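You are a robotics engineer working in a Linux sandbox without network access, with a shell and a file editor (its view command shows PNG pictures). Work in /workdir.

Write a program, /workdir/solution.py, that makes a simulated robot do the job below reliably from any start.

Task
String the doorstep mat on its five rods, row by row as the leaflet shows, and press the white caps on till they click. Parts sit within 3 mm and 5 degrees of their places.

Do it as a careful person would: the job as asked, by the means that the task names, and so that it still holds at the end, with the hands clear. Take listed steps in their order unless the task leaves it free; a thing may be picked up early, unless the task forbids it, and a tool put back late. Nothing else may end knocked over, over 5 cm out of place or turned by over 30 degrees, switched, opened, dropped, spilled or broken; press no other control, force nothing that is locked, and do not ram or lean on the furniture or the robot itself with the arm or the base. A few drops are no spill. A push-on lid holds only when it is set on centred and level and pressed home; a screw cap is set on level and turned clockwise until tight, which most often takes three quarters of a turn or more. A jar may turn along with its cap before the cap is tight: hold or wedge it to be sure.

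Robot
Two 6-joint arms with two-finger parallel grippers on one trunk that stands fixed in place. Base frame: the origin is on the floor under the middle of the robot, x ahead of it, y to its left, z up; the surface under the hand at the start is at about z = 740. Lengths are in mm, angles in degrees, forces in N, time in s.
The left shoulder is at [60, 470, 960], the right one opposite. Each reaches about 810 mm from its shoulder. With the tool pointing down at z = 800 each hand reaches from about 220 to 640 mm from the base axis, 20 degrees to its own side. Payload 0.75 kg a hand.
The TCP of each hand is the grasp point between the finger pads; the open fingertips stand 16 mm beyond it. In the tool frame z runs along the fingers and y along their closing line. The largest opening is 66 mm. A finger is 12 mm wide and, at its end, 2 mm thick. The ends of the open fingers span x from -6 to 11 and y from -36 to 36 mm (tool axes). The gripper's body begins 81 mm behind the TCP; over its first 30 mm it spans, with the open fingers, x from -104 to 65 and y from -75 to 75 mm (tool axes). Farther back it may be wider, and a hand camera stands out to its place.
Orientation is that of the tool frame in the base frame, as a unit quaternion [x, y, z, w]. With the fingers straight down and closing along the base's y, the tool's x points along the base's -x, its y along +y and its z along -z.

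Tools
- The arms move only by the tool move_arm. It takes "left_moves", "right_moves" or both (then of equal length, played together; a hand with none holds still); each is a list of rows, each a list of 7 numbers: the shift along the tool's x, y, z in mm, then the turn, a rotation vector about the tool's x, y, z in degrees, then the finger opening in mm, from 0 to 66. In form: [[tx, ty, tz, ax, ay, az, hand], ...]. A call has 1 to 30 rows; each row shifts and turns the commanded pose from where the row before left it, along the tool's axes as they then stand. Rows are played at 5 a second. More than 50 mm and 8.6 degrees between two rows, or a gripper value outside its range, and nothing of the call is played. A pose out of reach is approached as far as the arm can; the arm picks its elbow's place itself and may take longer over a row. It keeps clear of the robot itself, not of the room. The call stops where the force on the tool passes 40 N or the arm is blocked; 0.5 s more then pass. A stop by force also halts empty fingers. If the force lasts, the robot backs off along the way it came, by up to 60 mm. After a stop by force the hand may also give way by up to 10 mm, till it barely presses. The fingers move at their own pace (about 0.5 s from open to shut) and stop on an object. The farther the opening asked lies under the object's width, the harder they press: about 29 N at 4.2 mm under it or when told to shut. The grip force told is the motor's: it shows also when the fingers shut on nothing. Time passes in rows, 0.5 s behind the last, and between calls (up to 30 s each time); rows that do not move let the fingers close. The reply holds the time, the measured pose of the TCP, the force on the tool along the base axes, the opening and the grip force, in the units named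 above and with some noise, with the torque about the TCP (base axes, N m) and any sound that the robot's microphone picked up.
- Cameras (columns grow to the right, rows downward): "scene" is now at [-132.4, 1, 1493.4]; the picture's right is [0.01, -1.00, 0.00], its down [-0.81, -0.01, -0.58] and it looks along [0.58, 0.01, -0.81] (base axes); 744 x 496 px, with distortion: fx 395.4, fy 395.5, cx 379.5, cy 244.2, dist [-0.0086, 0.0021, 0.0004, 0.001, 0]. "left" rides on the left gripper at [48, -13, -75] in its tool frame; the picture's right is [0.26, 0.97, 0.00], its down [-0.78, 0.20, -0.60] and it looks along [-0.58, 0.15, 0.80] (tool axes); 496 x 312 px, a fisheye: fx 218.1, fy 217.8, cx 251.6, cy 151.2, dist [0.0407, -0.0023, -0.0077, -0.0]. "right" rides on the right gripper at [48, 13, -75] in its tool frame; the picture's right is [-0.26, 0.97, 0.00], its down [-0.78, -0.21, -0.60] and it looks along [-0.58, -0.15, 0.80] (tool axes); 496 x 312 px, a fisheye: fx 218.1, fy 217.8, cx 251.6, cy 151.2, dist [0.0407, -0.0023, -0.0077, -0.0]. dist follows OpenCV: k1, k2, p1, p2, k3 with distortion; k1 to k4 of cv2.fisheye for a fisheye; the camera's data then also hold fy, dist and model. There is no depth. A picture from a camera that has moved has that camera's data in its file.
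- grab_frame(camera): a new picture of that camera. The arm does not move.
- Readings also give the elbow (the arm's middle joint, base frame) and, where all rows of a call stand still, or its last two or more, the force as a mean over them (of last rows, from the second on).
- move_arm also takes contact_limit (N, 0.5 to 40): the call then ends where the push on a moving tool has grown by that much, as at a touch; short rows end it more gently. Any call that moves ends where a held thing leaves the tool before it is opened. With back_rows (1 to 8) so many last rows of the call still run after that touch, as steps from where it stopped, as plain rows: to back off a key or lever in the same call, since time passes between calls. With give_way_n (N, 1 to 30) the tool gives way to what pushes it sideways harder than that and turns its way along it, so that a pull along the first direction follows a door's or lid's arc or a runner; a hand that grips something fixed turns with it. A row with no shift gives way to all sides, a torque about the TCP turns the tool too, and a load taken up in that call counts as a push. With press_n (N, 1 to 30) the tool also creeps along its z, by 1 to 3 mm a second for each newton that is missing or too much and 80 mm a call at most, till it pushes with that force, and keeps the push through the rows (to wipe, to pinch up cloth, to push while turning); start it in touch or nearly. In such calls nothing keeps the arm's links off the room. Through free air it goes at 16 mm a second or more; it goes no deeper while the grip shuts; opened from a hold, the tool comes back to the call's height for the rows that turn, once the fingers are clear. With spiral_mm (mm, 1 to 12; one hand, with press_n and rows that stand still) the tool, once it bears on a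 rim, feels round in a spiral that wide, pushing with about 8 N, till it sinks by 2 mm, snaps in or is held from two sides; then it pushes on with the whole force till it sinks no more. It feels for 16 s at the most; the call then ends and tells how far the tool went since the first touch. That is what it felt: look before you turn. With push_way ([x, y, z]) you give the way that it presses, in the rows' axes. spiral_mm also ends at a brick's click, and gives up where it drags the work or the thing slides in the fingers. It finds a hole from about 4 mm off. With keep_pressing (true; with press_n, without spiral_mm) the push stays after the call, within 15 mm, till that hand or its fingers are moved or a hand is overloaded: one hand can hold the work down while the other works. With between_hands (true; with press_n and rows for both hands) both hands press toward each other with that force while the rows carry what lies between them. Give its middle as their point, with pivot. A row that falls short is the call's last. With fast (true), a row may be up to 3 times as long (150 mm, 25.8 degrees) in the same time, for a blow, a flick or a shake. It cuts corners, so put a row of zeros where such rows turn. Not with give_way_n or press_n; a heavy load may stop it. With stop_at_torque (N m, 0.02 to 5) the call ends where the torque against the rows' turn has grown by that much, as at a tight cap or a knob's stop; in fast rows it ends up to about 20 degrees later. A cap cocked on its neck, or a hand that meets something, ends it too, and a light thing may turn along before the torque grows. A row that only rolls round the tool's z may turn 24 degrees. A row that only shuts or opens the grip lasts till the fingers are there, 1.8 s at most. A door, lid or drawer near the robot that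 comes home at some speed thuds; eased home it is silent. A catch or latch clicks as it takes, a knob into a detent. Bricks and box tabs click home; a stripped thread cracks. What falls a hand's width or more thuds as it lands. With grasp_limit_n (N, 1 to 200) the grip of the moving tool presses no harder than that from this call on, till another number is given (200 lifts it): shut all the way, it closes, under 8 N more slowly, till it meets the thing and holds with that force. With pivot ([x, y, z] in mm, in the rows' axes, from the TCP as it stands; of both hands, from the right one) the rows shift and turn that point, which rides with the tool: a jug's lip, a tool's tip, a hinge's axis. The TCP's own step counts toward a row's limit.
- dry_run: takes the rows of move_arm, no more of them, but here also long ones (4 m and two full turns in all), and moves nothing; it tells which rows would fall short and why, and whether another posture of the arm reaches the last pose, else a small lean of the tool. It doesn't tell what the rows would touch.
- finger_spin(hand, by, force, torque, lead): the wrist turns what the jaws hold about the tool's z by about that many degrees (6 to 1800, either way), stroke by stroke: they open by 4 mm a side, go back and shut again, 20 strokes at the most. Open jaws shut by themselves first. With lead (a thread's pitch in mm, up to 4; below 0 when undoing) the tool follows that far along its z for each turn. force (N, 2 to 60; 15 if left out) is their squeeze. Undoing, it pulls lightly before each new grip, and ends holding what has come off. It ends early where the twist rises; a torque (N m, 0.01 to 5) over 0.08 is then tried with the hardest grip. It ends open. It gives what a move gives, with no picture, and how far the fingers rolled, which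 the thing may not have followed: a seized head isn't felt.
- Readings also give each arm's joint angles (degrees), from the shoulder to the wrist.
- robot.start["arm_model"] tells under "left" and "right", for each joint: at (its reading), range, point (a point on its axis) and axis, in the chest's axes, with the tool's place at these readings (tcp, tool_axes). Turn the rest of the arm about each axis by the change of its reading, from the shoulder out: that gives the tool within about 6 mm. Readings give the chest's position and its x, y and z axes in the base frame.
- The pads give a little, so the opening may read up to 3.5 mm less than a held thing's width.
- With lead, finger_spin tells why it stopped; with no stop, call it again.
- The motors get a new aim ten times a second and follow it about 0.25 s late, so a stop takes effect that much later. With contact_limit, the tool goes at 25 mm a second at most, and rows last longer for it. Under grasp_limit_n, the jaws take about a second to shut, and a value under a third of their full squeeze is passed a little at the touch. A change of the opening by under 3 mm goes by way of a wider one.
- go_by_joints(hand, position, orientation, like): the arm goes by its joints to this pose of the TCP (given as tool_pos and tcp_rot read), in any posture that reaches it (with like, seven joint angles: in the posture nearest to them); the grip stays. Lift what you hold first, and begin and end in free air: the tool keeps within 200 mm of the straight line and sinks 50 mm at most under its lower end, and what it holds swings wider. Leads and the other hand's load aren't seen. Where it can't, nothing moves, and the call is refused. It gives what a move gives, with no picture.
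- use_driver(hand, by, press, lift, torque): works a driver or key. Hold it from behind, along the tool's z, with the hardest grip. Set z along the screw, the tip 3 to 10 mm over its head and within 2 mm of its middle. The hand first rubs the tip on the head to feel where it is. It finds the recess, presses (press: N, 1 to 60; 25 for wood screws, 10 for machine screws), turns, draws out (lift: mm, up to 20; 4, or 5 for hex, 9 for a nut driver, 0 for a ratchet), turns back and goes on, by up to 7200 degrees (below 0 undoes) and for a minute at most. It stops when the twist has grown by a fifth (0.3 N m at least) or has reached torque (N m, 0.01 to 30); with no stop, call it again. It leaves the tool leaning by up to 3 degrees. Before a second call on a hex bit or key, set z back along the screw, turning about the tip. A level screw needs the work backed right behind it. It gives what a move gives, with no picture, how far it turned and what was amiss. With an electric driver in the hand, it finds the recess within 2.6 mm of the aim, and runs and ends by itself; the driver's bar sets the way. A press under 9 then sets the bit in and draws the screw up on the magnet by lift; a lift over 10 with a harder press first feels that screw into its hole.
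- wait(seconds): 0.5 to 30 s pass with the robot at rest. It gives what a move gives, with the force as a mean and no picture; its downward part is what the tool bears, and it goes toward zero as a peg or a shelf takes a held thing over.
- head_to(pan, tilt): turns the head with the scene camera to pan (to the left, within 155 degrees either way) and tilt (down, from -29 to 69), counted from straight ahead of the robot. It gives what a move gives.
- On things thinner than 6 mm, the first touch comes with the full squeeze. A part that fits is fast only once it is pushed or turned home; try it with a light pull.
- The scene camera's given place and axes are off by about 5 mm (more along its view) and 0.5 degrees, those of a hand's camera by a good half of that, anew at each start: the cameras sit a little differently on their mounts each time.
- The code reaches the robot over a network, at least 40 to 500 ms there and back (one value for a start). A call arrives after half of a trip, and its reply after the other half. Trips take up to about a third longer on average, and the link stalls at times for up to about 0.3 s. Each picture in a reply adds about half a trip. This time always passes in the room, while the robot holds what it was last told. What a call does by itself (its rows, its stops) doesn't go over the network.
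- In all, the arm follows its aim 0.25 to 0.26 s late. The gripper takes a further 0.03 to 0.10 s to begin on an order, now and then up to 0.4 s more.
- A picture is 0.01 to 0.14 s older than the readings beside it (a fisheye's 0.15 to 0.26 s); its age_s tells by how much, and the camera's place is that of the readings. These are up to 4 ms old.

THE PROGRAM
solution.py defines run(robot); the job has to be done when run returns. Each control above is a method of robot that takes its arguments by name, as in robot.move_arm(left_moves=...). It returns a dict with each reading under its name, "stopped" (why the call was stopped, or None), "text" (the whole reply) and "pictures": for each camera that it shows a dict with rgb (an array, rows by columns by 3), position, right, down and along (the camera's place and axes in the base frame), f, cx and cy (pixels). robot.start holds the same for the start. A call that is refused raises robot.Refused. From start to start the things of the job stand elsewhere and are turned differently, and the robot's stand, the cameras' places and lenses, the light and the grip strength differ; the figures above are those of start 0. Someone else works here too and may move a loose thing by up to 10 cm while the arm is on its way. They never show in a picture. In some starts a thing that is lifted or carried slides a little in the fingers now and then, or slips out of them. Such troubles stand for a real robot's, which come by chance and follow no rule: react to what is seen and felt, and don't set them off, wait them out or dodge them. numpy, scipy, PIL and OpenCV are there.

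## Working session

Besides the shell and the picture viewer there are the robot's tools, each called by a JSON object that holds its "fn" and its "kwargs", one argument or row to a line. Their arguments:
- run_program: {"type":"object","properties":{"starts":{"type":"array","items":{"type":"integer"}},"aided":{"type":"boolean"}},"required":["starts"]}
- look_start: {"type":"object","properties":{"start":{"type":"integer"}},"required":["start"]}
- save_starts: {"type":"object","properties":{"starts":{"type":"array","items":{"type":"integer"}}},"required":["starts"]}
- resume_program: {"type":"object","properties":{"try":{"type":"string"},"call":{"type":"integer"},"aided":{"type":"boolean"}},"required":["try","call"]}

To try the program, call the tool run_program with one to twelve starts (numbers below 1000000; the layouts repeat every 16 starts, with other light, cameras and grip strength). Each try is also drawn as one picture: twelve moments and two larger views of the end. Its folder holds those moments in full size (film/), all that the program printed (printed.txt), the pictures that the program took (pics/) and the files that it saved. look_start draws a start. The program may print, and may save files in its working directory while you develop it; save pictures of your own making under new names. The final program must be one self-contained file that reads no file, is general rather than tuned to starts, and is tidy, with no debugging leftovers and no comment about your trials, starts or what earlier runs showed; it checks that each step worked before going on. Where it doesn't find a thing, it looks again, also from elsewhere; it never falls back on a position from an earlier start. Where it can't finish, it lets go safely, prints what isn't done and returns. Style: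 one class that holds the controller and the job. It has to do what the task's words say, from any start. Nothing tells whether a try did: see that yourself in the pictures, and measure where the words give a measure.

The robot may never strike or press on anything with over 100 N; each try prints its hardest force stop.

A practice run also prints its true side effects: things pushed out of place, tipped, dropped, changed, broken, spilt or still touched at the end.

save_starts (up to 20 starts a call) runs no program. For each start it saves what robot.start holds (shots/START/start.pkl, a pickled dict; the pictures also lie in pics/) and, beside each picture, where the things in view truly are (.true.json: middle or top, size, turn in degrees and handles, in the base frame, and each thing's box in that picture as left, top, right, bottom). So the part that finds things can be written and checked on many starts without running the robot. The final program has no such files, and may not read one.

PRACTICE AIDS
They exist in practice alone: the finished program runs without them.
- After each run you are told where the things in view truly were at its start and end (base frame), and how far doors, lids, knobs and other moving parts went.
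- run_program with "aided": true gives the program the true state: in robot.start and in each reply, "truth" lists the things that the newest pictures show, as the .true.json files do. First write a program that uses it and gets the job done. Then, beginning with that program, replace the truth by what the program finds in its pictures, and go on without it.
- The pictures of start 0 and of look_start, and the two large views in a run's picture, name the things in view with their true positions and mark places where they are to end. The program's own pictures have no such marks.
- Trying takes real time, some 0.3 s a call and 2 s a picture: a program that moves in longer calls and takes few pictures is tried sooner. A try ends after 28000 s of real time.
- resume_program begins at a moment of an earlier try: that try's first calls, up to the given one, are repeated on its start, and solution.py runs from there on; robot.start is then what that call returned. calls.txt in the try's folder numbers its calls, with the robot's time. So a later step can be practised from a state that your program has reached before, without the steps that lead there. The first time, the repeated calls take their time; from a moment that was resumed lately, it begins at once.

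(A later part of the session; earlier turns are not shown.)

View /workdir/view/m0.png

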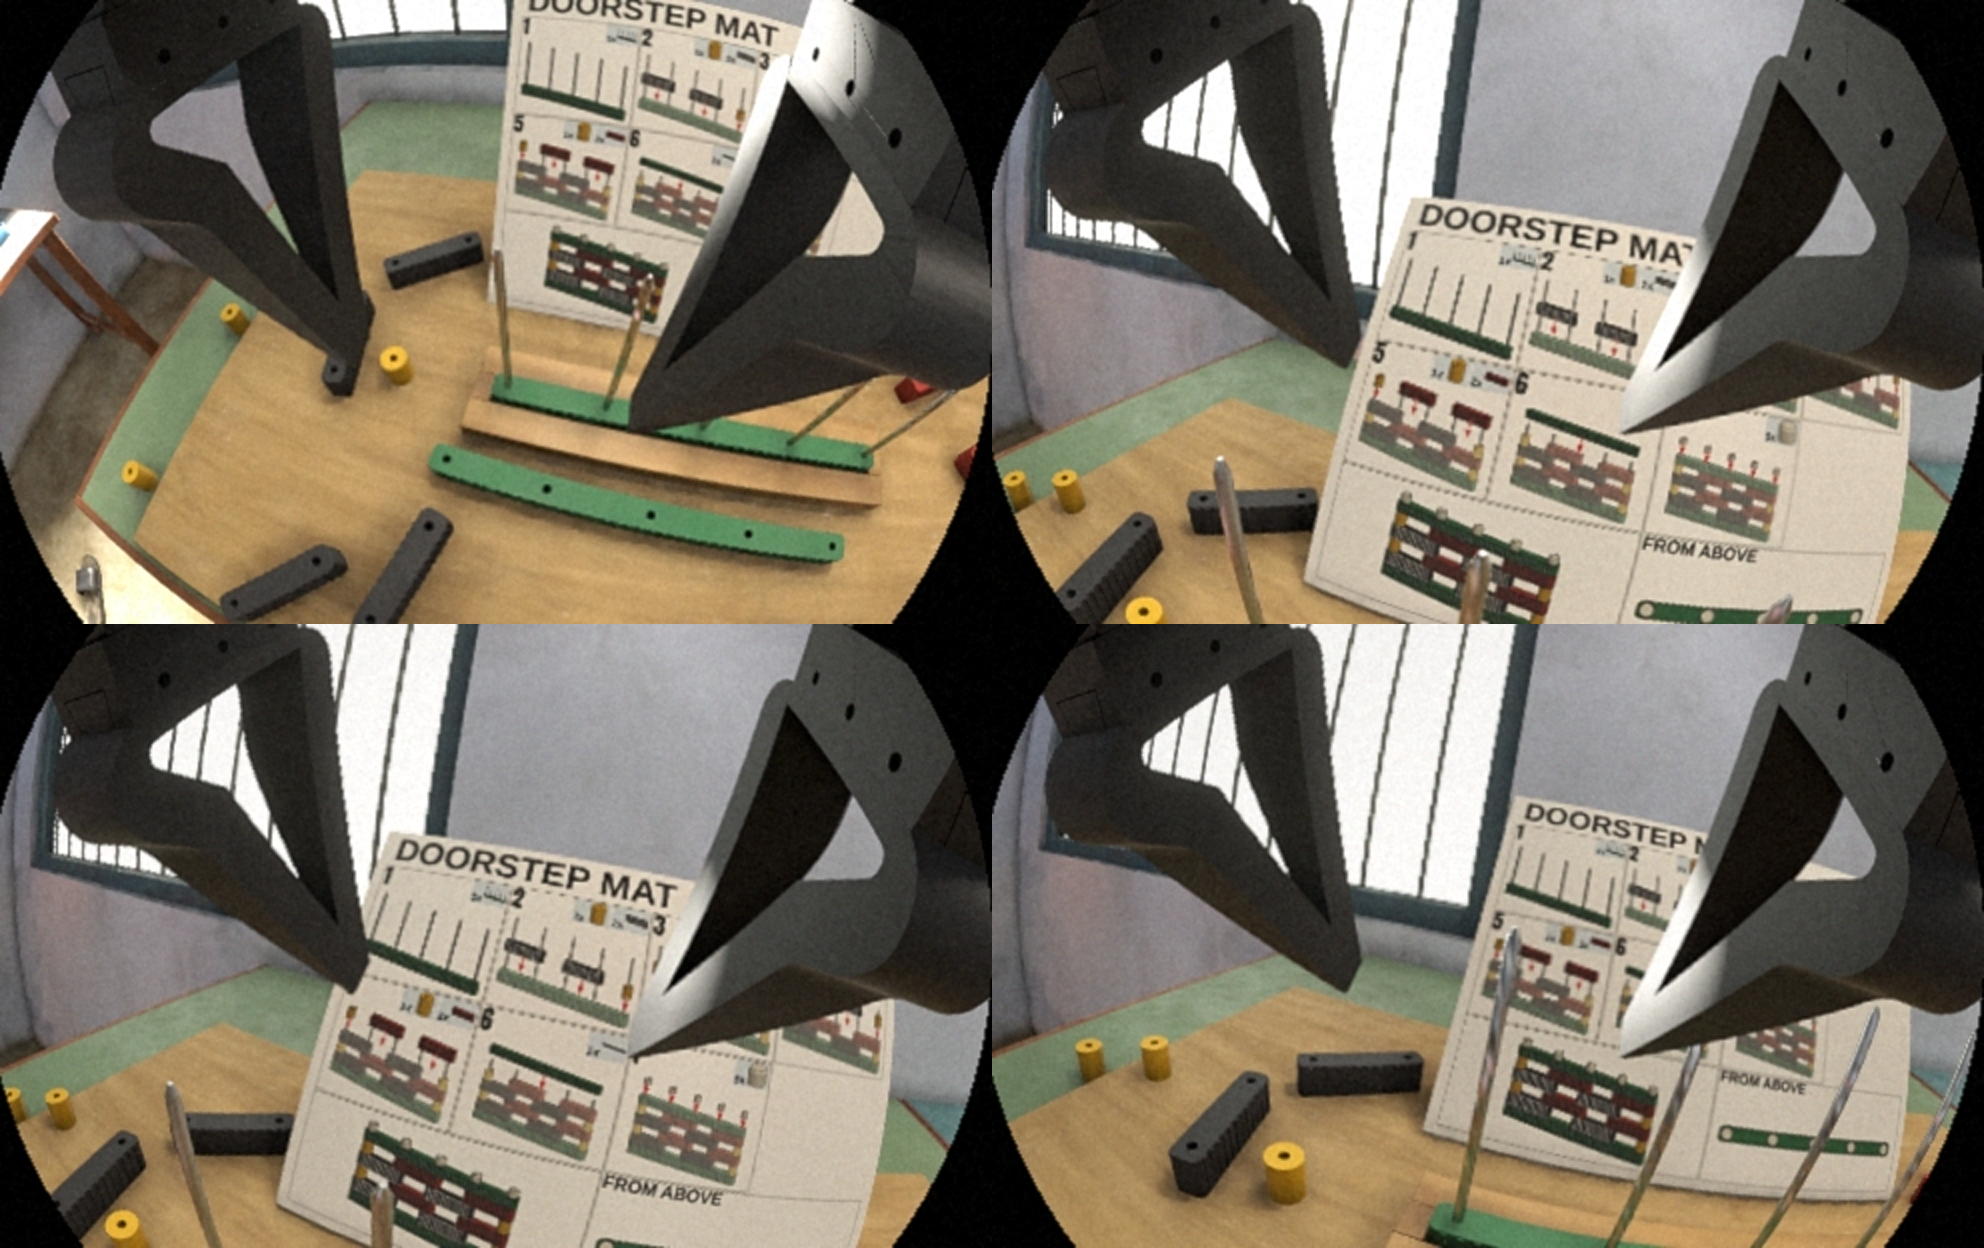

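View /workdir/view/m1.png

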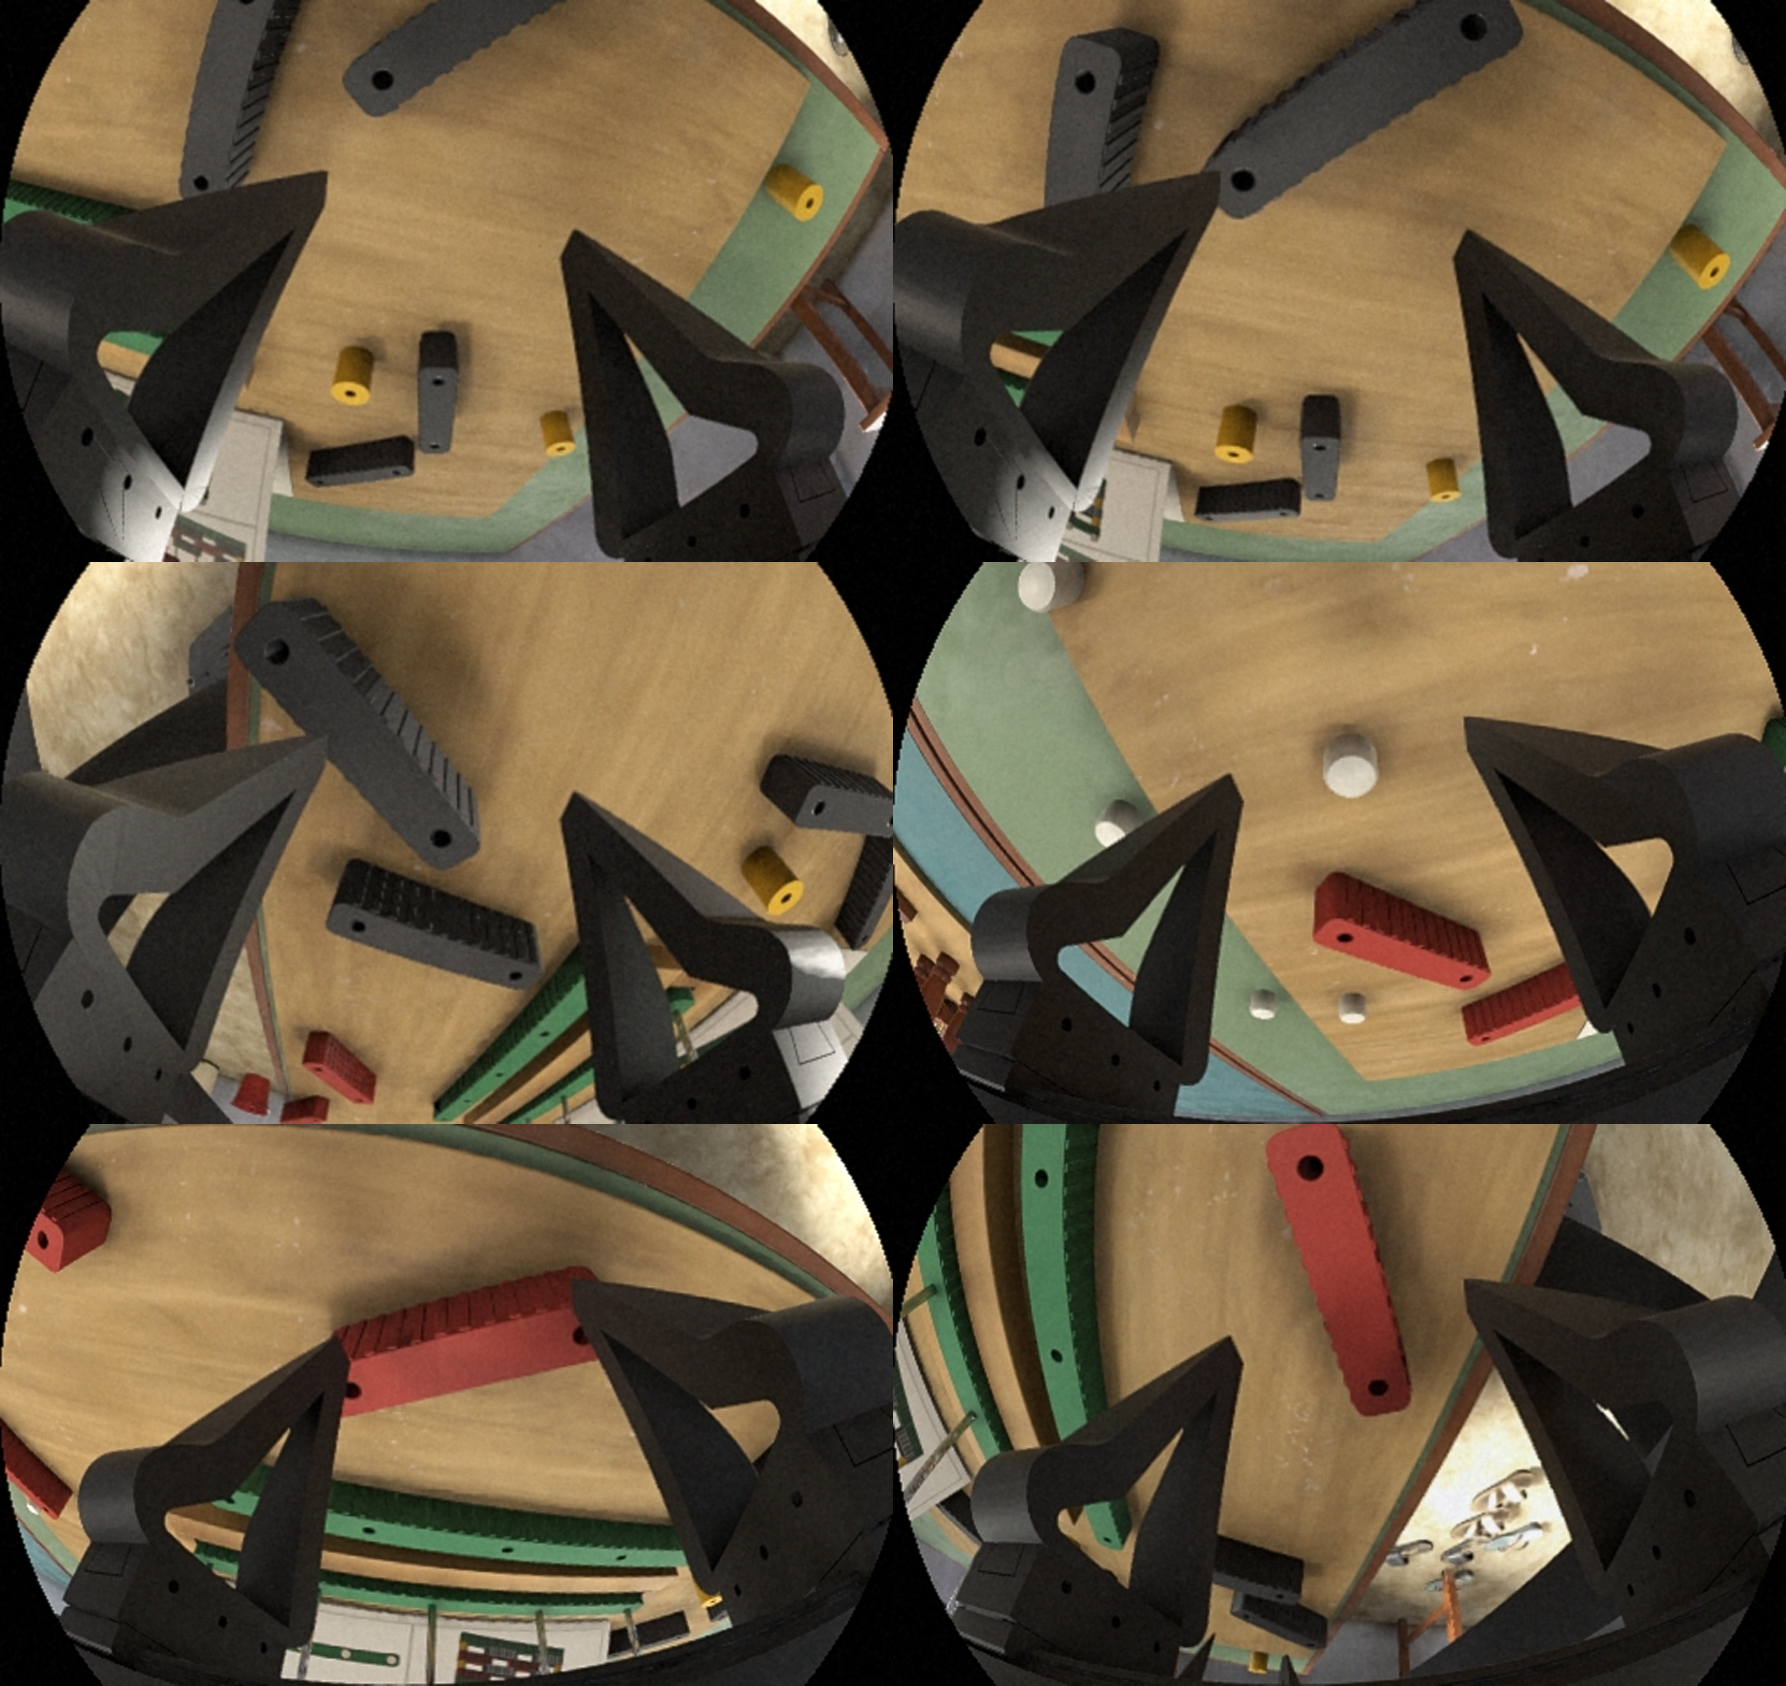

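View /workdir/view/m2.png

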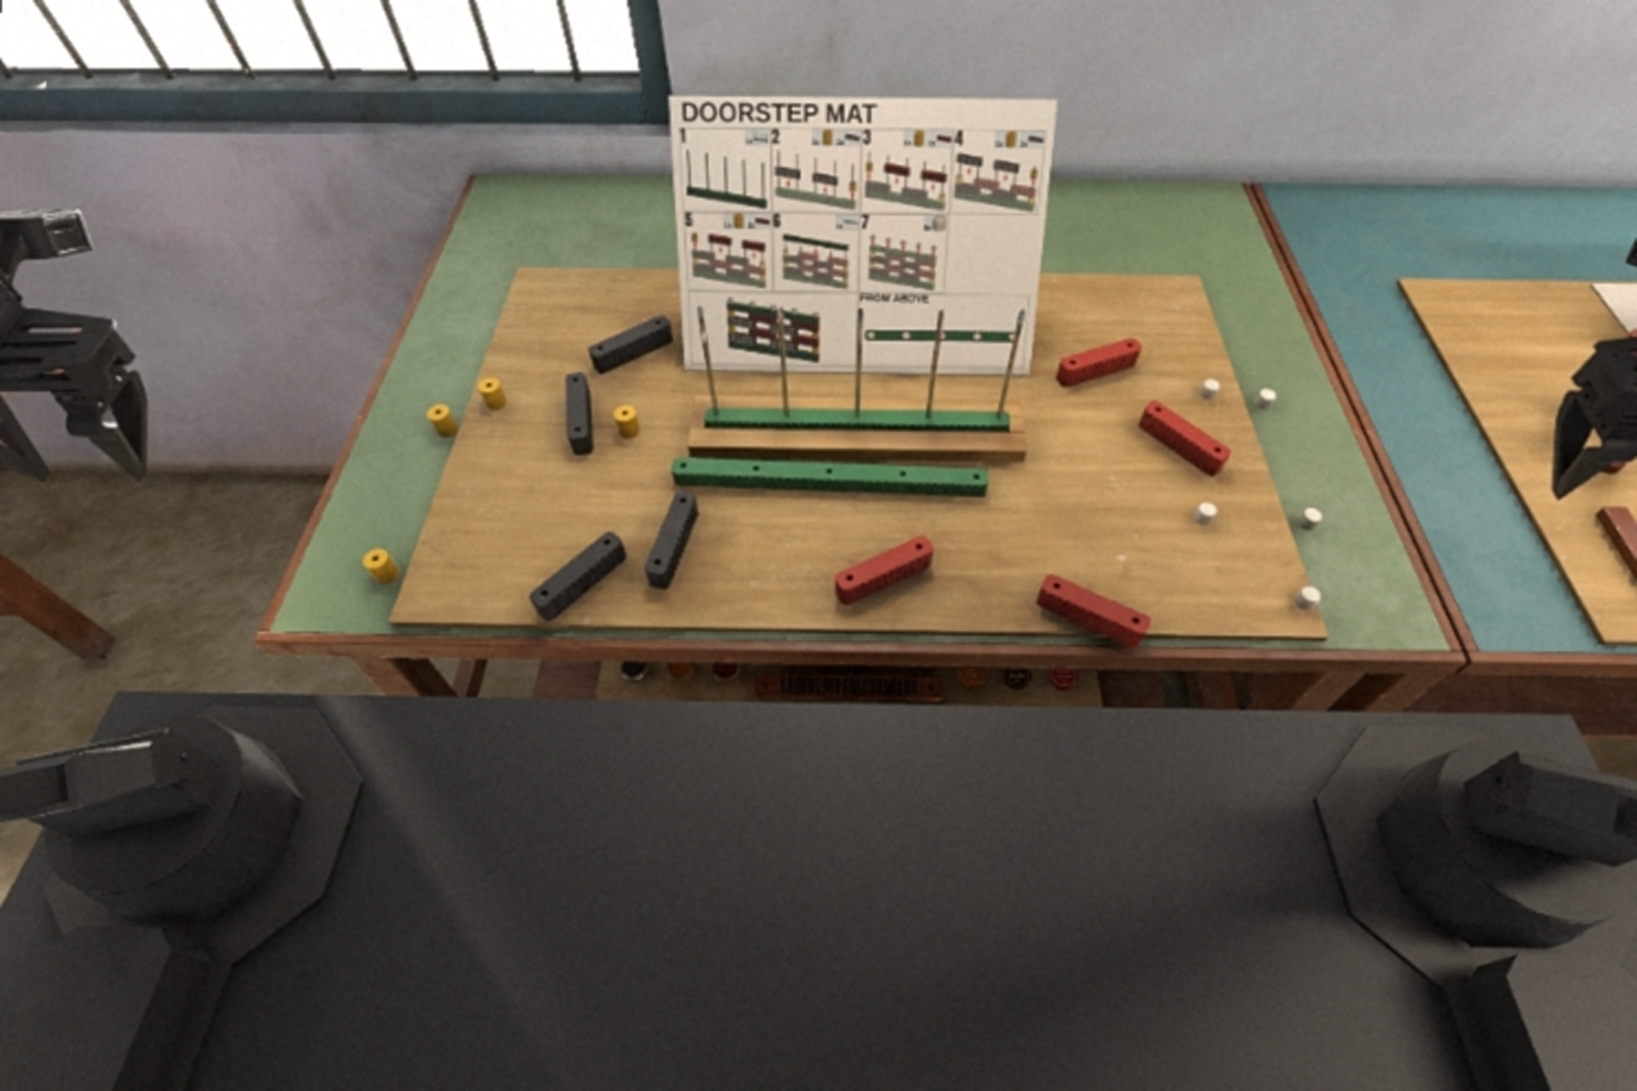

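```bash
cd /workdir; cat > dev/kin.py <<'EOF'
import time, pickle
import numpy as np
from scipy.spatial.transform import Rotation as Rot

DOWN = np.diag([-1.0, 1.0, -1.0])
def Rz(a):
    c, s = np.cos(np.radians(a)), np.sin(np.radians(a)); return np.array([[c, -s, 0], [s, c, 0], [0, 0, 1.]])
def Ry(a):
    c, s = np.cos(np.radians(a)), np.sin(np.radians(a)); return np.array([[c, 0, s], [0, 1., 0], [-s, 0, c]])
def Rx(a):
    c, s = np.cos(np.radians(a)), np.sin(np.radians(a)); return np.array([[1., 0, 0], [0, c, -s], [0, s, c]])
SH = {'left': np.array([60, 470, 960.]), 'right': np.array([60, -470, 960.])}
SG = {'left': np.array([-1, 1, 1, -1, 1, -1.]), 'right': np.ones(6)}
L1 = np.hypot(300, 60); A1 = np.degrees(np.arctan2(60, 300)); L2 = 300.; L3 = 199.8
def qread(r, h): return np.array(r[h + '_joint angles'])[[0, 1, 3, 4, 5, 6]] * SG[h]
def fk(h, q, full=False):
    R1 = Rz(q[0]); R2 = R1 @ Ry(q[1]); e = SH[h] + R2 @ [60, 0, 300]
    R3 = R2 @ Ry(q[2]); w = e + R3[:, 2] * L2
    R4 = R3 @ Rz(q[3]); R5 = R4 @ Ry(q[4]); R6 = R5 @ Rz(q[5]); p = w + R6[:, 2] * L3
    if full:
        ax = np.array([R1[:, 2], R2[:, 1], R3[:, 1], R4[:, 2], R5[:, 1], R6[:, 2]]); pt = np.array([SH[h], SH[h], e, w, w, w])
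        return p, R6, ax, pt
    return p, R6
def jac(h, q):
    p, R, ax, pt = fk(h, q, True)
    return np.vstack([np.cross(ax, p - pt).T, ax.T])
def ik(h, p, R, near=None, lim=604):
    w = np.array(p, float) - R[:, 2] * L3 - SH[h]
    d = np.linalg.norm(w)
    if d > lim: return None
    q1 = np.degrees(np.arctan2(w[1], w[0])); el = np.degrees(np.arctan2(np.hypot(w[0], w[1]), w[2]))
    a = np.degrees(np.arccos((L1 ** 2 + d * d - L2 ** 2) / (2 * L1 * d))); b = np.degrees(np.arccos((d * d - L1 ** 2 - L2 ** 2) / (2 * L1 * L2)))
    q2 = el - a - A1; q3 = b + A1
    M = (Rz(q1) @ Ry(q2 + q3)).T @ R
    q5 = np.degrees(np.arccos(np.clip(M[2, 2], -1, 1))); q4 = np.degrees(np.arctan2(M[1, 2], M[0, 2])); q6 = np.degrees(np.arctan2(M[2, 1], -M[2, 0]))
    return np.array([q1, q2, q3, q4, q5, q6])
def pose_of(r, h): return np.array(r[h + '_tool_pos']), Rot.from_quat(r[h + '_tcp_rot']).as_matrix()

class X:
    def __init__(s, robot):
        s.r = robot; s.last = robot.start
        s.cmd = {h: pose_of(s.last, h) for h in ('left', 'right')}
        s.log = [('start', {}, robot.start, dict(s.cmd))]
        s.grip = {h: 66.0 for h in s.cmd}
    def pose(s, h): return pose_of(s.last, h)
    def call(s, name, **k):
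        r = getattr(s.r, name)(**k)
        if 'left_tool_pos' in r: s.last = r
        s.log.append((name, k, dict(r), dict(s.cmd)))
        return r
    def row(s, h, p, R):
        p0, R0 = s.cmd[h]; s.cmd[h] = (np.array(p, float), R)
        return [float(v) for v in (*(R0.T @ (p - p0)), *Rot.from_matrix(R0.T @ R).as_rotvec(degrees=True), s.grip[h])]
    def rows(s, h, p, R, step=40, astep=8):
        p0, R0 = s.cmd[h]; p = np.array(p, float)
        rv = Rot.from_matrix(R0.T @ R).as_rotvec(degrees=True)
        n = int(max(1, np.ceil(np.linalg.norm(p - p0) / step), np.ceil(np.linalg.norm(rv) / astep)))
        return [s.row(h, p0 + (p - p0) * i / n, R0 @ Rot.from_rotvec(rv * i / n, degrees=True).as_matrix()) for i in range(1, n + 1)]
    def jrows(s, h, q, step=45, astep=8):
        q0 = ik(h, *s.cmd[h], lim=605.9); n = 1
        while True:
            P = [fk(h, q0 + (q - q0) * i / n) for i in range(n + 1)]
            if all(np.linalg.norm(a[0] - b[0]) < step and Rot.from_matrix(a[1].T @ b[1]).magnitude() < np.radians(astep) for a, b in zip(P, P[1:])): break
            n += 1
        return [s.row(h, *a) for a in P[1:]]
    def play(s, h, rows, hold=0, quiet=False, **k):
        rows = rows + [[0, 0, 0, 0, 0, 0, s.grip[h]]] * hold
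        for i in range(0, len(rows), 30):
            r = s.call('move_arm', **{h + '_moves': rows[i:i + 30]}, **k)
        if not quiet: s.show(h)
        return r
    def go(s, h, p, R=None, g=None, step=40, astep=8, **k):
        if R is None: R = s.cmd[h][1]
        if g is not None: s.grip[h] = g
        return s.play(h, s.rows(h, p, R, step, astep), **k)
    def goq(s, h, q, g=None, **k):
        if g is not None: s.grip[h] = g
        return s.play(h, s.jrows(h, np.array(q, float)), **k)
    def show(s, h):
        r = s.last
        pm, Rm = s.pose(h); p, R = s.cmd[h]
        extra = [l for l in r['text'].split('\n') if not l.startswith(('t:', 'left_', 'right_', 'chest', 'head', 'left joints', 'right joints'))]
        print(len(s.log) - 1, h, 't', r['t'], 'cmd', np.round(p, 1), 'err', np.round(pm - p, 1), np.round(Rot.from_matrix(Rm @ R.T).as_rotvec(degrees=True), 1), 'F', r[h + '_wrist_force'], 'w', r[h + '_grip_width'], r[h + '_grasp_force'], r['stopped'], extra)
    def pic(s, c):
        return s.call('grab_frame', camera=c)
    def save(s):
        pickle.dump(s.log, open('log.pkl', 'wb'))
EOF
python3 -c "
import sys; sys.path.insert(0,'dev')
from kin import *
np.set_printoptions(precision=2,suppress=True,linewidth=150)
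L=pickle.load(open('runs/003_start0/log.pkl','rb'))
for l in L[:14]:
    r=l[2]
    if 'left_tool_pos' in r:
        for h in ('left','right'):
            p,R=pose_of(r,h); q=qread(r,h); p2,R2=fk(h,q)
            print(h,p2-p,Rot.from_matrix(R2@R.T).as_rotvec(degrees=True), ik(h,p,R,lim=606)-q if ik(h,p,R,lim=605.9) is not None else None)
"
cat dev/kin.py > solution.py; cat >> solution.py <<'EOF'

def run(robot):
    x = X(robot)
    rng = np.random.default_rng(1)
    t0 = time.time()
    try:
        x.go('left', [250, 520, 1050], DOWN)
        x.go('right', [250, -520, 1050], DOWN)
        x.pic('scene')
        for h, sg in (('left', 1), ('right', -1)):
            x.go(h, [400, sg * 330, 1000], DOWN)
            n = 0
            while n < 45:
                p = np.array([rng.uniform(360, 640), sg * rng.uniform(0, 450), rng.uniform(860, 1000)])
                if n < 25:
                    if p[0] > 410: continue
                else:
                    if sg * p[1] < 330: continue
                az = np.degrees(np.arctan2(p[1] - SH[h][1], p[0] - 60))
                R = Rz(az + rng.uniform(-50, 50)) @ Ry(-rng.uniform(-10, 30))
                R = R @ DOWN @ Rz(rng.uniform(-110, 110))
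                q = ik(h, p, R, lim=600)
                if q is None or abs(q[5]) > 150 or q[4] > 120 or q[4] < 20: continue
                look = R @ [-0.4, 0, 0.9]
                hit = p + look * (760 - p[2]) / look[2]
                if look[2] > -0.4 or not (330 < hit[0] < 620 and abs(hit[1]) < 400): continue
                if n == 25: x.goq(h, ik(h, [400, sg * 380, 980], DOWN))
                x.goq(h, q, hold=2); x.pic(h); n += 1
            x.goq(h, ik(h, [400, sg * 380, 1000], DOWN))
            x.go(h, [250, sg * 520, 1050], DOWN)
        print('real', time.time() - t0)
    finally:
        x.save()
EOF
```

```text
left [ 0.29 -0.04 -0.57] [0.17 0.15 0.  ] [-0.03 -0.22  0.21  0.01 -0.22 -0.03]
right [ 0.47  0.44 -0.15] [-0.01  0.06  0.09] [ 0.01 -0.17  0.21 -0.03 -0.09  0.1 ]
left [ 0.41 -0.15  0.34] [-0.03  0.05  0.06] [ 0.05 -0.11  0.14  0.02 -0.08  0.11]
right [ 0.33  0.5  -0.37] [-0.12  0.06  0.09] [-0.04 -0.21  0.23  0.05 -0.15  0.04]
left [0.38 0.26 0.38] [ 0.12 -0.01 -0.08] [ 0.07 -0.06  0.11 -0.11 -0.01 -0.02]
right [ 0.5  -0.03  0.34] [-0.03  0.13  0.07] [-0.09 -0.18  0.18  0.06 -0.12 -0.03]
left [ 0.19 -0.14 -0.31] [-0.04  0.1   0.02] [-0.04 -0.23  0.38  0.1  -0.19  0.02]
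right [0.25 0.09 0.39] [-0.02 -0.04  0.11] [-0.06 -0.02  0.09  0.01 -0.03  0.06]
left [ 0.36 -0.15 -0.2 ] [ 0.05  0.08 -0.09] [-0.04 -0.15  0.28  0.12 -0.12 -0.24]
right [0.21 0.08 0.07] [0.   0.06 0.11] [-0.05 -0.08  0.06  0.01 -0.05  0.06]
left [-0.21 -0.37 -0.36] [ 0.02  0.08 -0.05] [ 0.02 -0.87  1.7   0.13 -0.78 -0.46]
right [ 0.29 -0.06 -0.03] [0.03 0.16 0.  ] [-0.02 -0.17  0.1   0.01 -0.1  -0.02]
left [ 0.59 -0.1  -0.28] [ 0.09 -0.02  0.02] [-0.02 -0.14  0.14 -0.05 -0.06 -0.03]
right [ 0.24 -0.11  0.31] [-0.11  0.06  0.  ] [-0.11 -0.07  0.11  0.12 -0.06 -0.11]
left [ 0.12 -0.11 -0.71] [ 0.17  0.05 -0.02] [ 0.02 -0.14  0.1  -0.   -0.11 -0.08]
right [ 0.34 -0.11  0.31] [-0.11  0.06  0.  ] [-0.12 -0.09  0.12  0.12 -0.06 -0.12]
```

{"fn": "run_program", "kwargs": {
  "starts": [0,16,2],
  "aided": true
}}

```text
start 0: the program ran to its end; ended at 355 s after 191 calls; force stops 0; side effects: none; picture: runs/004_start0/film.png
truly, at the start (base frame, mm): black mat link middle [392.0, 174.0, 764.0], turned -12.0 degrees; black mat link middle [345.0, 262.0, 764.0], turned -40.0 degrees; round spacer middle [358.0, 472.0, 755.0], turned -46.0 degrees; red mat link middle [313.0, -248.0, 764.0], turned -118.0 degrees; red mat link middle [665.0, -311.0, 764.0], turned -67.0 degrees; round spacer middle [556.0, 247.0, 764.0], turned -109.0 degrees; black mat link middle [569.0, 305.0, 764.0], turned 13.0 degrees; black mat link middle [687.0, 262.0, 764.0], turned -53.0 degrees; round spacer middle [562.0, 466.0, 755.0], turned 136.0 degrees; red mat link middle [357.0, -45.0, 764.0], turned 119.0 degrees; red mat link middle [543.0, -387.0, 764.0], turned 42.0 degrees; round spacer middle [598.0, 413.0, 764.0], turned -80.0 degrees; long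 edge strip middle [481.0, 13.0, 760.0], turned 88.0 degrees; rod cap middle [336.0, -469.0, 758.0], turned -17.0 degrees; rod cap middle [441.0, -391.0, 758.0], turned 74.0 degrees; rod cap middle [443.0, -508.0, 749.0], turned 115.0 degrees
truly, at the end (base frame, mm): black mat link middle [392.0, 174.0, 764.0], turned -12.0 degrees; black mat link middle [345.0, 262.0, 764.0], turned -40.0 degrees; round spacer middle [358.0, 472.0, 755.0], turned -46.0 degrees; red mat link middle [313.0, -248.0, 764.0], turned -118.0 degrees; red mat link middle [665.0, -311.0, 764.0], turned -67.0 degrees; round spacer middle [556.0, 247.0, 764.0], turned -109.0 degrees; black mat link middle [569.0, 305.0, 764.0], turned 13.0 degrees; black mat link middle [687.0, 262.0, 764.0], turned -53.0 degrees; round spacer middle [562.0, 466.0, 755.0], turned 136.0 degrees; red mat link middle [357.0, -45.0, 764.0], turned 119.0 degrees; red mat link middle [543.0, -387.0, 764.0], turned 42.0 degrees; round spacer middle [598.0, 413.0, 764.0], turned -80.0 degrees; long edge strip middle [481.0, 13.0, 760.0], turned 88.0 degrees; rod cap middle [336.0, -469.0, 758.0], turned -17.0 degrees; rod cap middle [441.0, -391.0, 758.0], turned 74.0 degrees; rod cap middle [443.0, -508.0, 749.0], turned 115.0 degrees
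rr [ 1.1  2.2 -4. ] [ 0.6  0.4 -0.6] F [6.7, 2.6, -1.3] w 66.1 0.0 None []
154 right t 296.5 cmd [ 450.2 -342.4  965.8] err [-4.3  0.7  2.6] [0.5 0.1 0.4] F [-7.0, -2.1, -1.9] w 66.1 0.0 None []
156 right t 299.0 cmd [ 491.6 -420.7  994.5] err [-2.5  1.8  1.2] [0.7 0.1 0. ] F [-8.5, 0.0, -2.8] w 66.1 0.0 None []
158 right t 301.9 cmd [ 361.3 -380.2  917.7] err [ 0.3  0.7 -2.3] [ 0.1  0.7 -0.1] F [6.5, 2.8, -0.3] w 66.1 0.1 None []
160 right t 306.1 cmd [ 460.2 -379.8  887.5] err [-2.2  1.6  2.5] [ 0.6 -0.3  0.2] F [-7.0, -1.4, -0.4] w 66.1 0.0 None []
162 right t 310.4 cmd [ 398.  -411.6  963.7] err [ 1.8  1.6 -6.1] [0.3 0.9 0.1] F [8.7, 2.4, -0.5] w 66.1 0.1 None []
164 right t 313.5 cmd [ 405.6 -332.1  958.4] err [-2.9 -0.8 -0. ] [ 0.5  0.2 -0.4] F [-2.4, -2.4, -1.3] w 66.1 0.1 None []
166 right t 316.9 cmd [ 411.2 -387.6  987.1] err [ 0.2  2.1 -4.8] [0.4 1.1 0.4] F [7.4, 1.7, 1.7] w 66.1 0.1 None []
168 right t 320.2 cmd [ 450.5 -424.2  926.8] err [-2.1  1.3  1.9] [ 0.6 -0.4  0.1] F [-7.0, -1.3, -1.5] w 66.1 0.1 None []
170 right t 322.9 cmd [ 571.1 -362.7  949.8] err [-2.3  0.   2. ] [ 0.4  0.  -0.2] F [-10.9, -2.1, -2.6] w 66.1 0.1 None []
172 right t 325.6 cmd [ 390.4 -394.3  945.1] err [-1.   2.3 -4.2] [0.4 0.9 0.7] F [7.2, 1.8, 0.4] w 66.1 0.1 None []
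174 right t 328.5 cmd [ 461.9 -362.3  924.8] err [-2.5  0.5  2.2] [ 0.7 -0.3  0.1] F [-7.0, -1.8, -0.9] w 66.1 0.1 None []
176 right t 333.1 cmd [ 410.  -443.9  941.2] err [ 0.6  2.3 -5.7] [ 0.9  1.  -0. ] F [7.8, 0.2, -1.1] w 66.1 0.1 None []
178 right t 335.7 cmd [ 496.  -403.1  971.2] err [-4.3  0.2  1.4] [0.5 0.5 0.3] F [-7.6, -0.9, -1.2] w 66.1 0.1 None []
180 right t 338.0 cmd [ 485.4 -418.1  867.3] err [0.9 2.  6.4] [ 0.9 -0.5 -0.4] F [1.0, -0.7, 3.3] w 66.1 0.1 None []
182 right t 340.8 cmd [ 436.2 -447.6  983.2] err [ -2.6   0.5 -11.4] [0.6 1.7 0.1] F [1.0, -0.2, -4.2] w 66.1 0.1 None []
184 right t 343.8 cmd [ 402.9 -405.1  986.7] err [ 0.2  1.2 -4.1] [0.5 1.3 0.2] F [7.1, 0.5, 1.0] w 66.1 0.1 None []
186 right t 346.5 cmd [ 544.1 -421.6  872. ] err [-4.3  2.   1.7] [ 1.   0.4 -0.1] F [-6.1, -0.6, 0.8] w 66.1 0.0 None []
188 right t 349.1 cmd [ 487.5 -336.5  927.2] err [-2.5 -0.8 -2.9] [ 0.2  0.6 -0.1] F [-5.6, -1.3, -2.6] w 66.1 0.1 None []
190 right t 353.1 cmd [ 400. -380. 1000.] err [ 2.5  2.3 -4.9] [0.3 0.8 0.7] F [6.4, 1.6, 0.8] w 66.1 0.0 None []
191 right t 355.1 cmd [ 250. -520. 1050.] err [ 3.1  0.9 -1.3] [ 0.9 -0.2  0.1] F [5.2, -1.5, 1.8] w 66.1 0.0 None []
real 277.048903465271

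start 16: the program ran to its end; ended at 315 s after 191 calls; force stops 0; side effects: none; picture: runs/004_start16/film.png
truly, at the start (base frame, mm): black mat link middle [392.0, 174.0, 764.0], turned -12.0 degrees; black mat link middle [345.0, 262.0, 764.0], turned -40.0 degrees; round spacer middle [358.0, 472.0, 755.0], turned -46.0 degrees; red mat link middle [313.0, -248.0, 764.0], turned -118.0 degrees; red mat link middle [665.0, -311.0, 764.0], turned -67.0 degrees; round spacer middle [556.0, 247.0, 764.0], turned -109.0 degrees; black mat link middle [569.0, 305.0, 764.0], turned 13.0 degrees; black mat link middle [687.0, 262.0, 764.0], turned -53.0 degrees; round spacer middle [562.0, 466.0, 755.0], turned 136.0 degrees; red mat link middle [357.0, -45.0, 764.0], turned 119.0 degrees; red mat link middle [543.0, -387.0, 764.0], turned 42.0 degrees; round spacer middle [598.0, 413.0, 764.0], turned -80.0 degrees; long edge strip middle [481.0, 13.0, 760.0], turned 88.0 degrees; rod cap middle [336.0, -469.0, 758.0], turned -17.0 degrees; rod cap middle [441.0, -391.0, 758.0], turned 74.0 degrees; rod cap middle [443.0, -508.0, 749.0], turned 115.0 degrees
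truly, at the end (base frame, mm): black mat link middle [392.0, 174.0, 764.0], turned -12.0 degrees; black mat link middle [345.0, 262.0, 764.0], turned -40.0 degrees; round spacer middle [358.0, 472.0, 755.0], turned -46.0 degrees; red mat link middle [313.0, -248.0, 764.0], turned -118.0 degrees; red mat link middle [665.0, -311.0, 764.0], turned -67.0 degrees; round spacer middle [556.0, 247.0, 764.0], turned -109.0 degrees; black mat link middle [569.0, 305.0, 764.0], turned 13.0 degrees; black mat link middle [687.0, 262.0, 764.0], turned -53.0 degrees; round spacer middle [562.0, 466.0, 755.0], turned 136.0 degrees; red mat link middle [357.0, -45.0, 764.0], turned 119.0 degrees; red mat link middle [543.0, -387.0, 764.0], turned 42.0 degrees; round spacer middle [598.0, 413.0, 764.0], turned -80.0 degrees; long edge strip middle [481.0, 13.0, 760.0], turned 88.0 degrees; rod cap middle [336.0, -469.0, 758.0], turned -17.0 degrees; rod cap middle [441.0, -391.0, 758.0], turned 74.0 degrees; rod cap middle [443.0, -508.0, 749.0], turned 115.0 degrees
 -4.1] [ 0.4  0.6 -0.3] F [7.0, 2.7, -1.7] w 66.0 0.0 None []
154 right t 264.0 cmd [ 450.2 -342.4  965.8] err [-3.2  0.2  4. ] [ 0.4 -0.2  0.2] F [-6.7, -2.7, -2.7] w 66.0 0.0 None []
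156 right t 266.1 cmd [ 491.6 -420.7  994.5] err [-3.7  1.2  2.9] [ 0.7 -0.4 -0.1] F [-8.9, -0.1, -2.9] w 66.0 0.1 None []
158 right t 268.6 cmd [ 361.3 -380.2  917.7] err [0.6 1.8 0.2] [ 0.   0.6 -0.3] F [5.3, 1.9, -0.3] w 66.0 0.0 None []
160 right t 272.3 cmd [ 460.2 -379.8  887.5] err [-1.8  2.3  2.8] [ 0.7 -0.4  0.4] F [-6.8, -0.7, -0.7] w 66.0 0.0 None []
162 right t 276.2 cmd [ 398.  -411.6  963.7] err [ 1.8  1.7 -5.2] [ 0.5  0.6 -0.1] F [7.5, 1.5, -0.3] w 66.0 0.1 None []
164 right t 278.9 cmd [ 405.6 -332.1  958.4] err [-4.1 -0.8  2.4] [ 0.4  0.3 -0.5] F [-5.6, -2.1, -1.5] w 66.0 0.0 None []
166 right t 281.8 cmd [ 411.2 -387.6  987.1] err [-0.4  1.6 -4.2] [0.2 1.  0.7] F [7.1, 1.6, 1.7] w 66.0 0.0 None []
168 right t 284.7 cmd [ 450.5 -424.2  926.8] err [-2.9  2.6  3.1] [ 0.9 -0.1  0. ] F [-6.3, -1.8, -1.8] w 66.0 0.2 None []
170 right t 287.0 cmd [ 571.1 -362.7  949.8] err [-0.2  0.6  2.5] [ 0.5 -0.1 -0.1] F [-11.4, -2.9, -2.9] w 66.0 0.1 None []
172 right t 289.3 cmd [ 390.4 -394.3  945.1] err [-0.1  3.  -1.3] [0.5 0.7 0.5] F [7.7, 1.3, 0.1] w 66.0 0.0 None []
174 right t 291.8 cmd [ 461.9 -362.3  924.8] err [-3.5 -0.4  3.1] [ 0.8 -0.2  0.2] F [-6.2, -1.9, -0.3] w 66.0 0.0 None []
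176 right t 295.9 cmd [ 410.  -443.9  941.2] err [ 1.1  2.5 -5.1] [ 1.   0.8 -0.2] F [7.5, 0.8, -0.9] w 66.0 0.0 None []
178 right t 298.0 cmd [ 496.  -403.1  971.2] err [-3.9 -0.4  2.4] [0.5 0.4 0.3] F [-7.3, -0.4, -0.9] w 66.0 0.0 None []
180 right t 299.9 cmd [ 485.4 -418.1  867.3] err [4.1 3.6 7.4] [ 1.2 -0.5 -0.4] F [1.5, -1.3, 3.7] w 66.0 0.0 None []
182 right t 302.2 cmd [ 436.2 -447.6  983.2] err [ -0.6   1.2 -11.2] [ 0.8  1.4 -0. ] F [-1.0, -1.2, -4.2] w 66.0 0.0 None []
184 right t 304.8 cmd [ 402.9 -405.1  986.7] err [-0.3  1.8 -3.3] [0.5 1.1 0.2] F [6.5, 0.2, 1.3] w 66.0 0.1 None []
186 right t 307.1 cmd [ 544.1 -421.6  872. ] err [-5.   0.6  2.8] [ 0.5  0.4 -0.1] F [-7.3, -1.0, 1.4] w 66.0 0.1 None []
188 right t 309.2 cmd [ 487.5 -336.5  927.2] err [-2.7 -0.7 -2.4] [ 0.2  0.5 -0.1] F [-4.0, -0.9, -2.3] w 66.0 0.0 None []
190 right t 312.7 cmd [ 400. -380. 1000.] err [ 1.   2.1 -4.6] [0.7 0.8 0.2] F [6.6, 2.2, 1.8] w 66.0 0.1 None []
191 right t 314.5 cmd [ 250. -520. 1050.] err [ 2.   0.3 -2. ] [ 1.  -0.   0.1] F [5.1, -1.5, 1.8] w 66.0 0.0 None []
real 261.43728041648865

start 2: the program ran to its end; ended at 303 s after 191 calls; force stops 0; side effects: none; picture: runs/004_start2/film.png
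truly, at the start (base frame, mm): black mat link middle [427.0, 289.0, 764.0], turned -95.0 degrees; black mat link middle [678.0, 363.0, 764.0], turned 77.0 degrees; round spacer middle [480.0, 484.0, 755.0], turned -62.0 degrees; red mat link middle [398.0, -292.0, 764.0], turned -117.0 degrees; red mat link middle [648.0, -282.0, 764.0], turned 180.0 degrees; round spacer middle [562.0, 329.0, 764.0], turned -127.0 degrees; black mat link middle [494.0, 431.0, 764.0], turned -7.0 degrees; black mat link middle [563.0, 233.0, 764.0], turned -105.0 degrees; round spacer middle [326.0, 158.0, 764.0], turned -92.0 degrees; red mat link middle [300.0, -436.0, 764.0], turned -77.0 degrees; red mat link middle [305.0, -161.0, 764.0], turned 90.0 degrees; round spacer middle [364.0, 357.0, 764.0], turned 87.0 degrees; long edge strip middle [396.0, -17.0, 760.0], turned -90.0 degrees; rod cap middle [311.0, -293.0, 758.0], turned -148.0 degrees; rod cap middle [392.0, -436.0, 758.0], turned -80.0 degrees; rod cap middle [475.0, -453.0, 758.0], turned -89.0 degrees
truly, at the end (base frame, mm): black mat link middle [427.0, 289.0, 764.0], turned -95.0 degrees; black mat link middle [678.0, 363.0, 764.0], turned 77.0 degrees; round spacer middle [480.0, 484.0, 755.0], turned -62.0 degrees; red mat link middle [398.0, -292.0, 764.0], turned -117.0 degrees; red mat link middle [648.0, -282.0, 764.0], turned 180.0 degrees; round spacer middle [562.0, 329.0, 764.0], turned -127.0 degrees; black mat link middle [494.0, 431.0, 764.0], turned -7.0 degrees; black mat link middle [563.0, 233.0, 764.0], turned -105.0 degrees; round spacer middle [326.0, 158.0, 764.0], turned -92.0 degrees; red mat link middle [300.0, -436.0, 764.0], turned -77.0 degrees; red mat link middle [305.0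, -161.0, 764.0], turned 90.0 degrees; round spacer middle [364.0, 357.0, 764.0], turned 87.0 degrees; long edge strip middle [396.0, -17.0, 760.0], turned -90.0 degrees; rod cap middle [311.0, -293.0, 758.0], turned -148.0 degrees; rod cap middle [392.0, -436.0, 758.0], turned -80.0 degrees; rod cap middle [475.0, -453.0, 758.0], turned -89.0 degrees
err [ 2.   1.4 -3.6] [ 0.4  0.3 -0.4] F [6.8, 2.6, -0.3] w 66.0 0.0 None []
154 right t 254.1 cmd [ 450.2 -342.4  965.8] err [-3.9 -0.3  2.9] [0.4 0.  0.3] F [-6.4, -2.5, -2.1] w 66.0 0.2 None []
156 right t 256.0 cmd [ 491.6 -420.7  994.5] err [-1.2 -0.1  0.5] [ 0.6 -0.3  0. ] F [-9.6, -0.5, -3.3] w 66.0 0.0 None []
158 right t 258.4 cmd [ 361.3 -380.2  917.7] err [-0.  -0.8 -1.6] [-0.   0.4 -0.1] F [5.6, 2.8, -0.4] w 66.0 0.1 None []
160 right t 262.0 cmd [ 460.2 -379.8  887.5] err [-2.   2.1  2.3] [ 0.3 -0.2  0.4] F [-8.8, -1.3, 0.0] w 66.0 0.0 None []
162 right t 265.8 cmd [ 398.  -411.6  963.7] err [ 0.9  1.5 -5.6] [0.2 0.8 0.1] F [2.5, 1.5, -1.8] w 66.0 0.0 None []
164 right t 268.4 cmd [ 405.6 -332.1  958.4] err [-3.8 -0.5  0.8] [ 0.1  0.3 -0.6] F [-5.8, -2.9, -0.8] w 66.0 0.0 None []
166 right t 271.2 cmd [ 411.2 -387.6  987.1] err [-0.6  1.6 -3.1] [0.1 0.7 0.6] F [7.4, 1.5, 2.5] w 66.0 0.1 None []
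168 right t 273.9 cmd [ 450.5 -424.2  926.8] err [-3.2  1.7  0.5] [0.7 0.  0. ] F [-4.4, -1.1, -0.6] w 66.0 0.0 None []
170 right t 276.1 cmd [ 571.1 -362.7  949.8] err [-2.2  0.7  0.8] [ 0.5 -0.1 -0.4] F [-12.2, -2.6, -2.0] w 66.0 0.0 None []
172 right t 278.4 cmd [ 390.4 -394.3  945.1] err [ 0.6  2.8 -5.1] [0.2 0.8 0.8] F [8.3, 0.4, 0.3] w 66.0 0.0 None []
174 right t 280.7 cmd [ 461.9 -362.3  924.8] err [-2.8  0.4  2. ] [ 0.8 -0.1  0. ] F [-6.8, -2.1, -1.6] w 66.0 0.1 None []
176 right t 284.7 cmd [ 410.  -443.9  941.2] err [ 1.2  2.6 -4.5] [ 0.8  0.6 -0. ] F [7.8, 1.0, -0.8] w 66.0 0.1 None []
178 right t 286.7 cmd [ 496.  -403.1  971.2] err [-6.7 -0.1  1.4] [0.2 0.5 0.2] F [-6.8, -0.3, -1.3] w 66.0 0.0 None []
180 right t 288.5 cmd [ 485.4 -418.1  867.3] err [0.3 1.3 5.8] [ 0.8 -0.8 -0.2] F [2.7, 0.2, 3.8] w 66.0 0.0 None []
182 right t 290.7 cmd [ 436.2 -447.6  983.2] err [ -3.9   1.2 -11.4] [ 0.6  1.6 -0.1] F [-1.0, 0.5, -5.7] w 66.0 0.0 None []
184 right t 293.1 cmd [ 402.9 -405.1  986.7] err [ 0.4  1.  -3.2] [0.3 0.7 0.2] F [8.2, -0.4, 1.5] w 66.0 0.1 None []
186 right t 295.3 cmd [ 544.1 -421.6  872. ] err [-4.9  0.6  0.2] [ 0.6  0.4 -0.1] F [-7.4, -0.9, 1.6] w 66.0 0.1 None []
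188 right t 297.3 cmd [ 487.5 -336.5  927.2] err [-2.1 -1.3 -5.1] [0.1 0.8 0. ] F [-5.3, -2.0, -2.7] w 66.0 0.1 None []
190 right t 300.7 cmd [ 400. -380. 1000.] err [ 2.4  3.6 -4.2] [0.2 0.7 0.2] F [6.5, 2.9, 0.9] w 66.0 0.0 None []
191 right t 302.6 cmd [ 250. -520. 1050.] err [2.7 1.5 0.7] [ 0.5 -0.5  0.1] F [5.7, -1.1, 2.5] w 66.0 0.1 None []
real 252.51925349235535
```

```bash
cd /workdir; ls runs; tail -n 3 runs/*_start*/printed.txt | cut -c1-200
```

```text
002_start10
003_start0
004_start0
004_start16
004_start2
==> runs/003_start0/printed.txt <==
31 pic right
32 right t 48.2 cmd [374. -35. 805.] err [ 0.1 -0.1  3.2] [ 0.1 -0.2 -0.1] F [-7.3, -8.6, 1.2] w 66.1 0.0 None []
33 pic right

==> runs/004_start0/printed.txt <==
190 right t 353.1 cmd [ 400. -380. 1000.] err [ 2.5  2.3 -4.9] [0.3 0.8 0.7] F [6.4, 1.6, 0.8] w 66.1 0.0 None []
191 right t 355.1 cmd [ 250. -520. 1050.] err [ 3.1  0.9 -1.3] [ 0.9 -0.2  0.1] F [5.2, -1.5, 1.8] w 66.1 0.0 None []
real 277.048903465271

==> runs/004_start16/printed.txt <==
190 right t 312.7 cmd [ 400. -380. 1000.] err [ 1.   2.1 -4.6] [0.7 0.8 0.2] F [6.6, 2.2, 1.8] w 66.0 0.1 None []
191 right t 314.5 cmd [ 250. -520. 1050.] err [ 2.   0.3 -2. ] [ 1.  -0.   0.1] F [5.1, -1.5, 1.8] w 66.0 0.0 None []
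real 261.43728041648865

==> runs/004_start2/printed.txt <==
190 right t 300.7 cmd [ 400. -380. 1000.] err [ 2.4  3.6 -4.2] [0.2 0.7 0.2] F [6.5, 2.9, 0.9] w 66.0 0.0 None []
191 right t 302.6 cmd [ 250. -520. 1050.] err [2.7 1.5 0.7] [ 0.5 -0.5  0.1] F [5.7, -1.1, 2.5] w 66.0 0.1 None []
real 252.51925349235535
```

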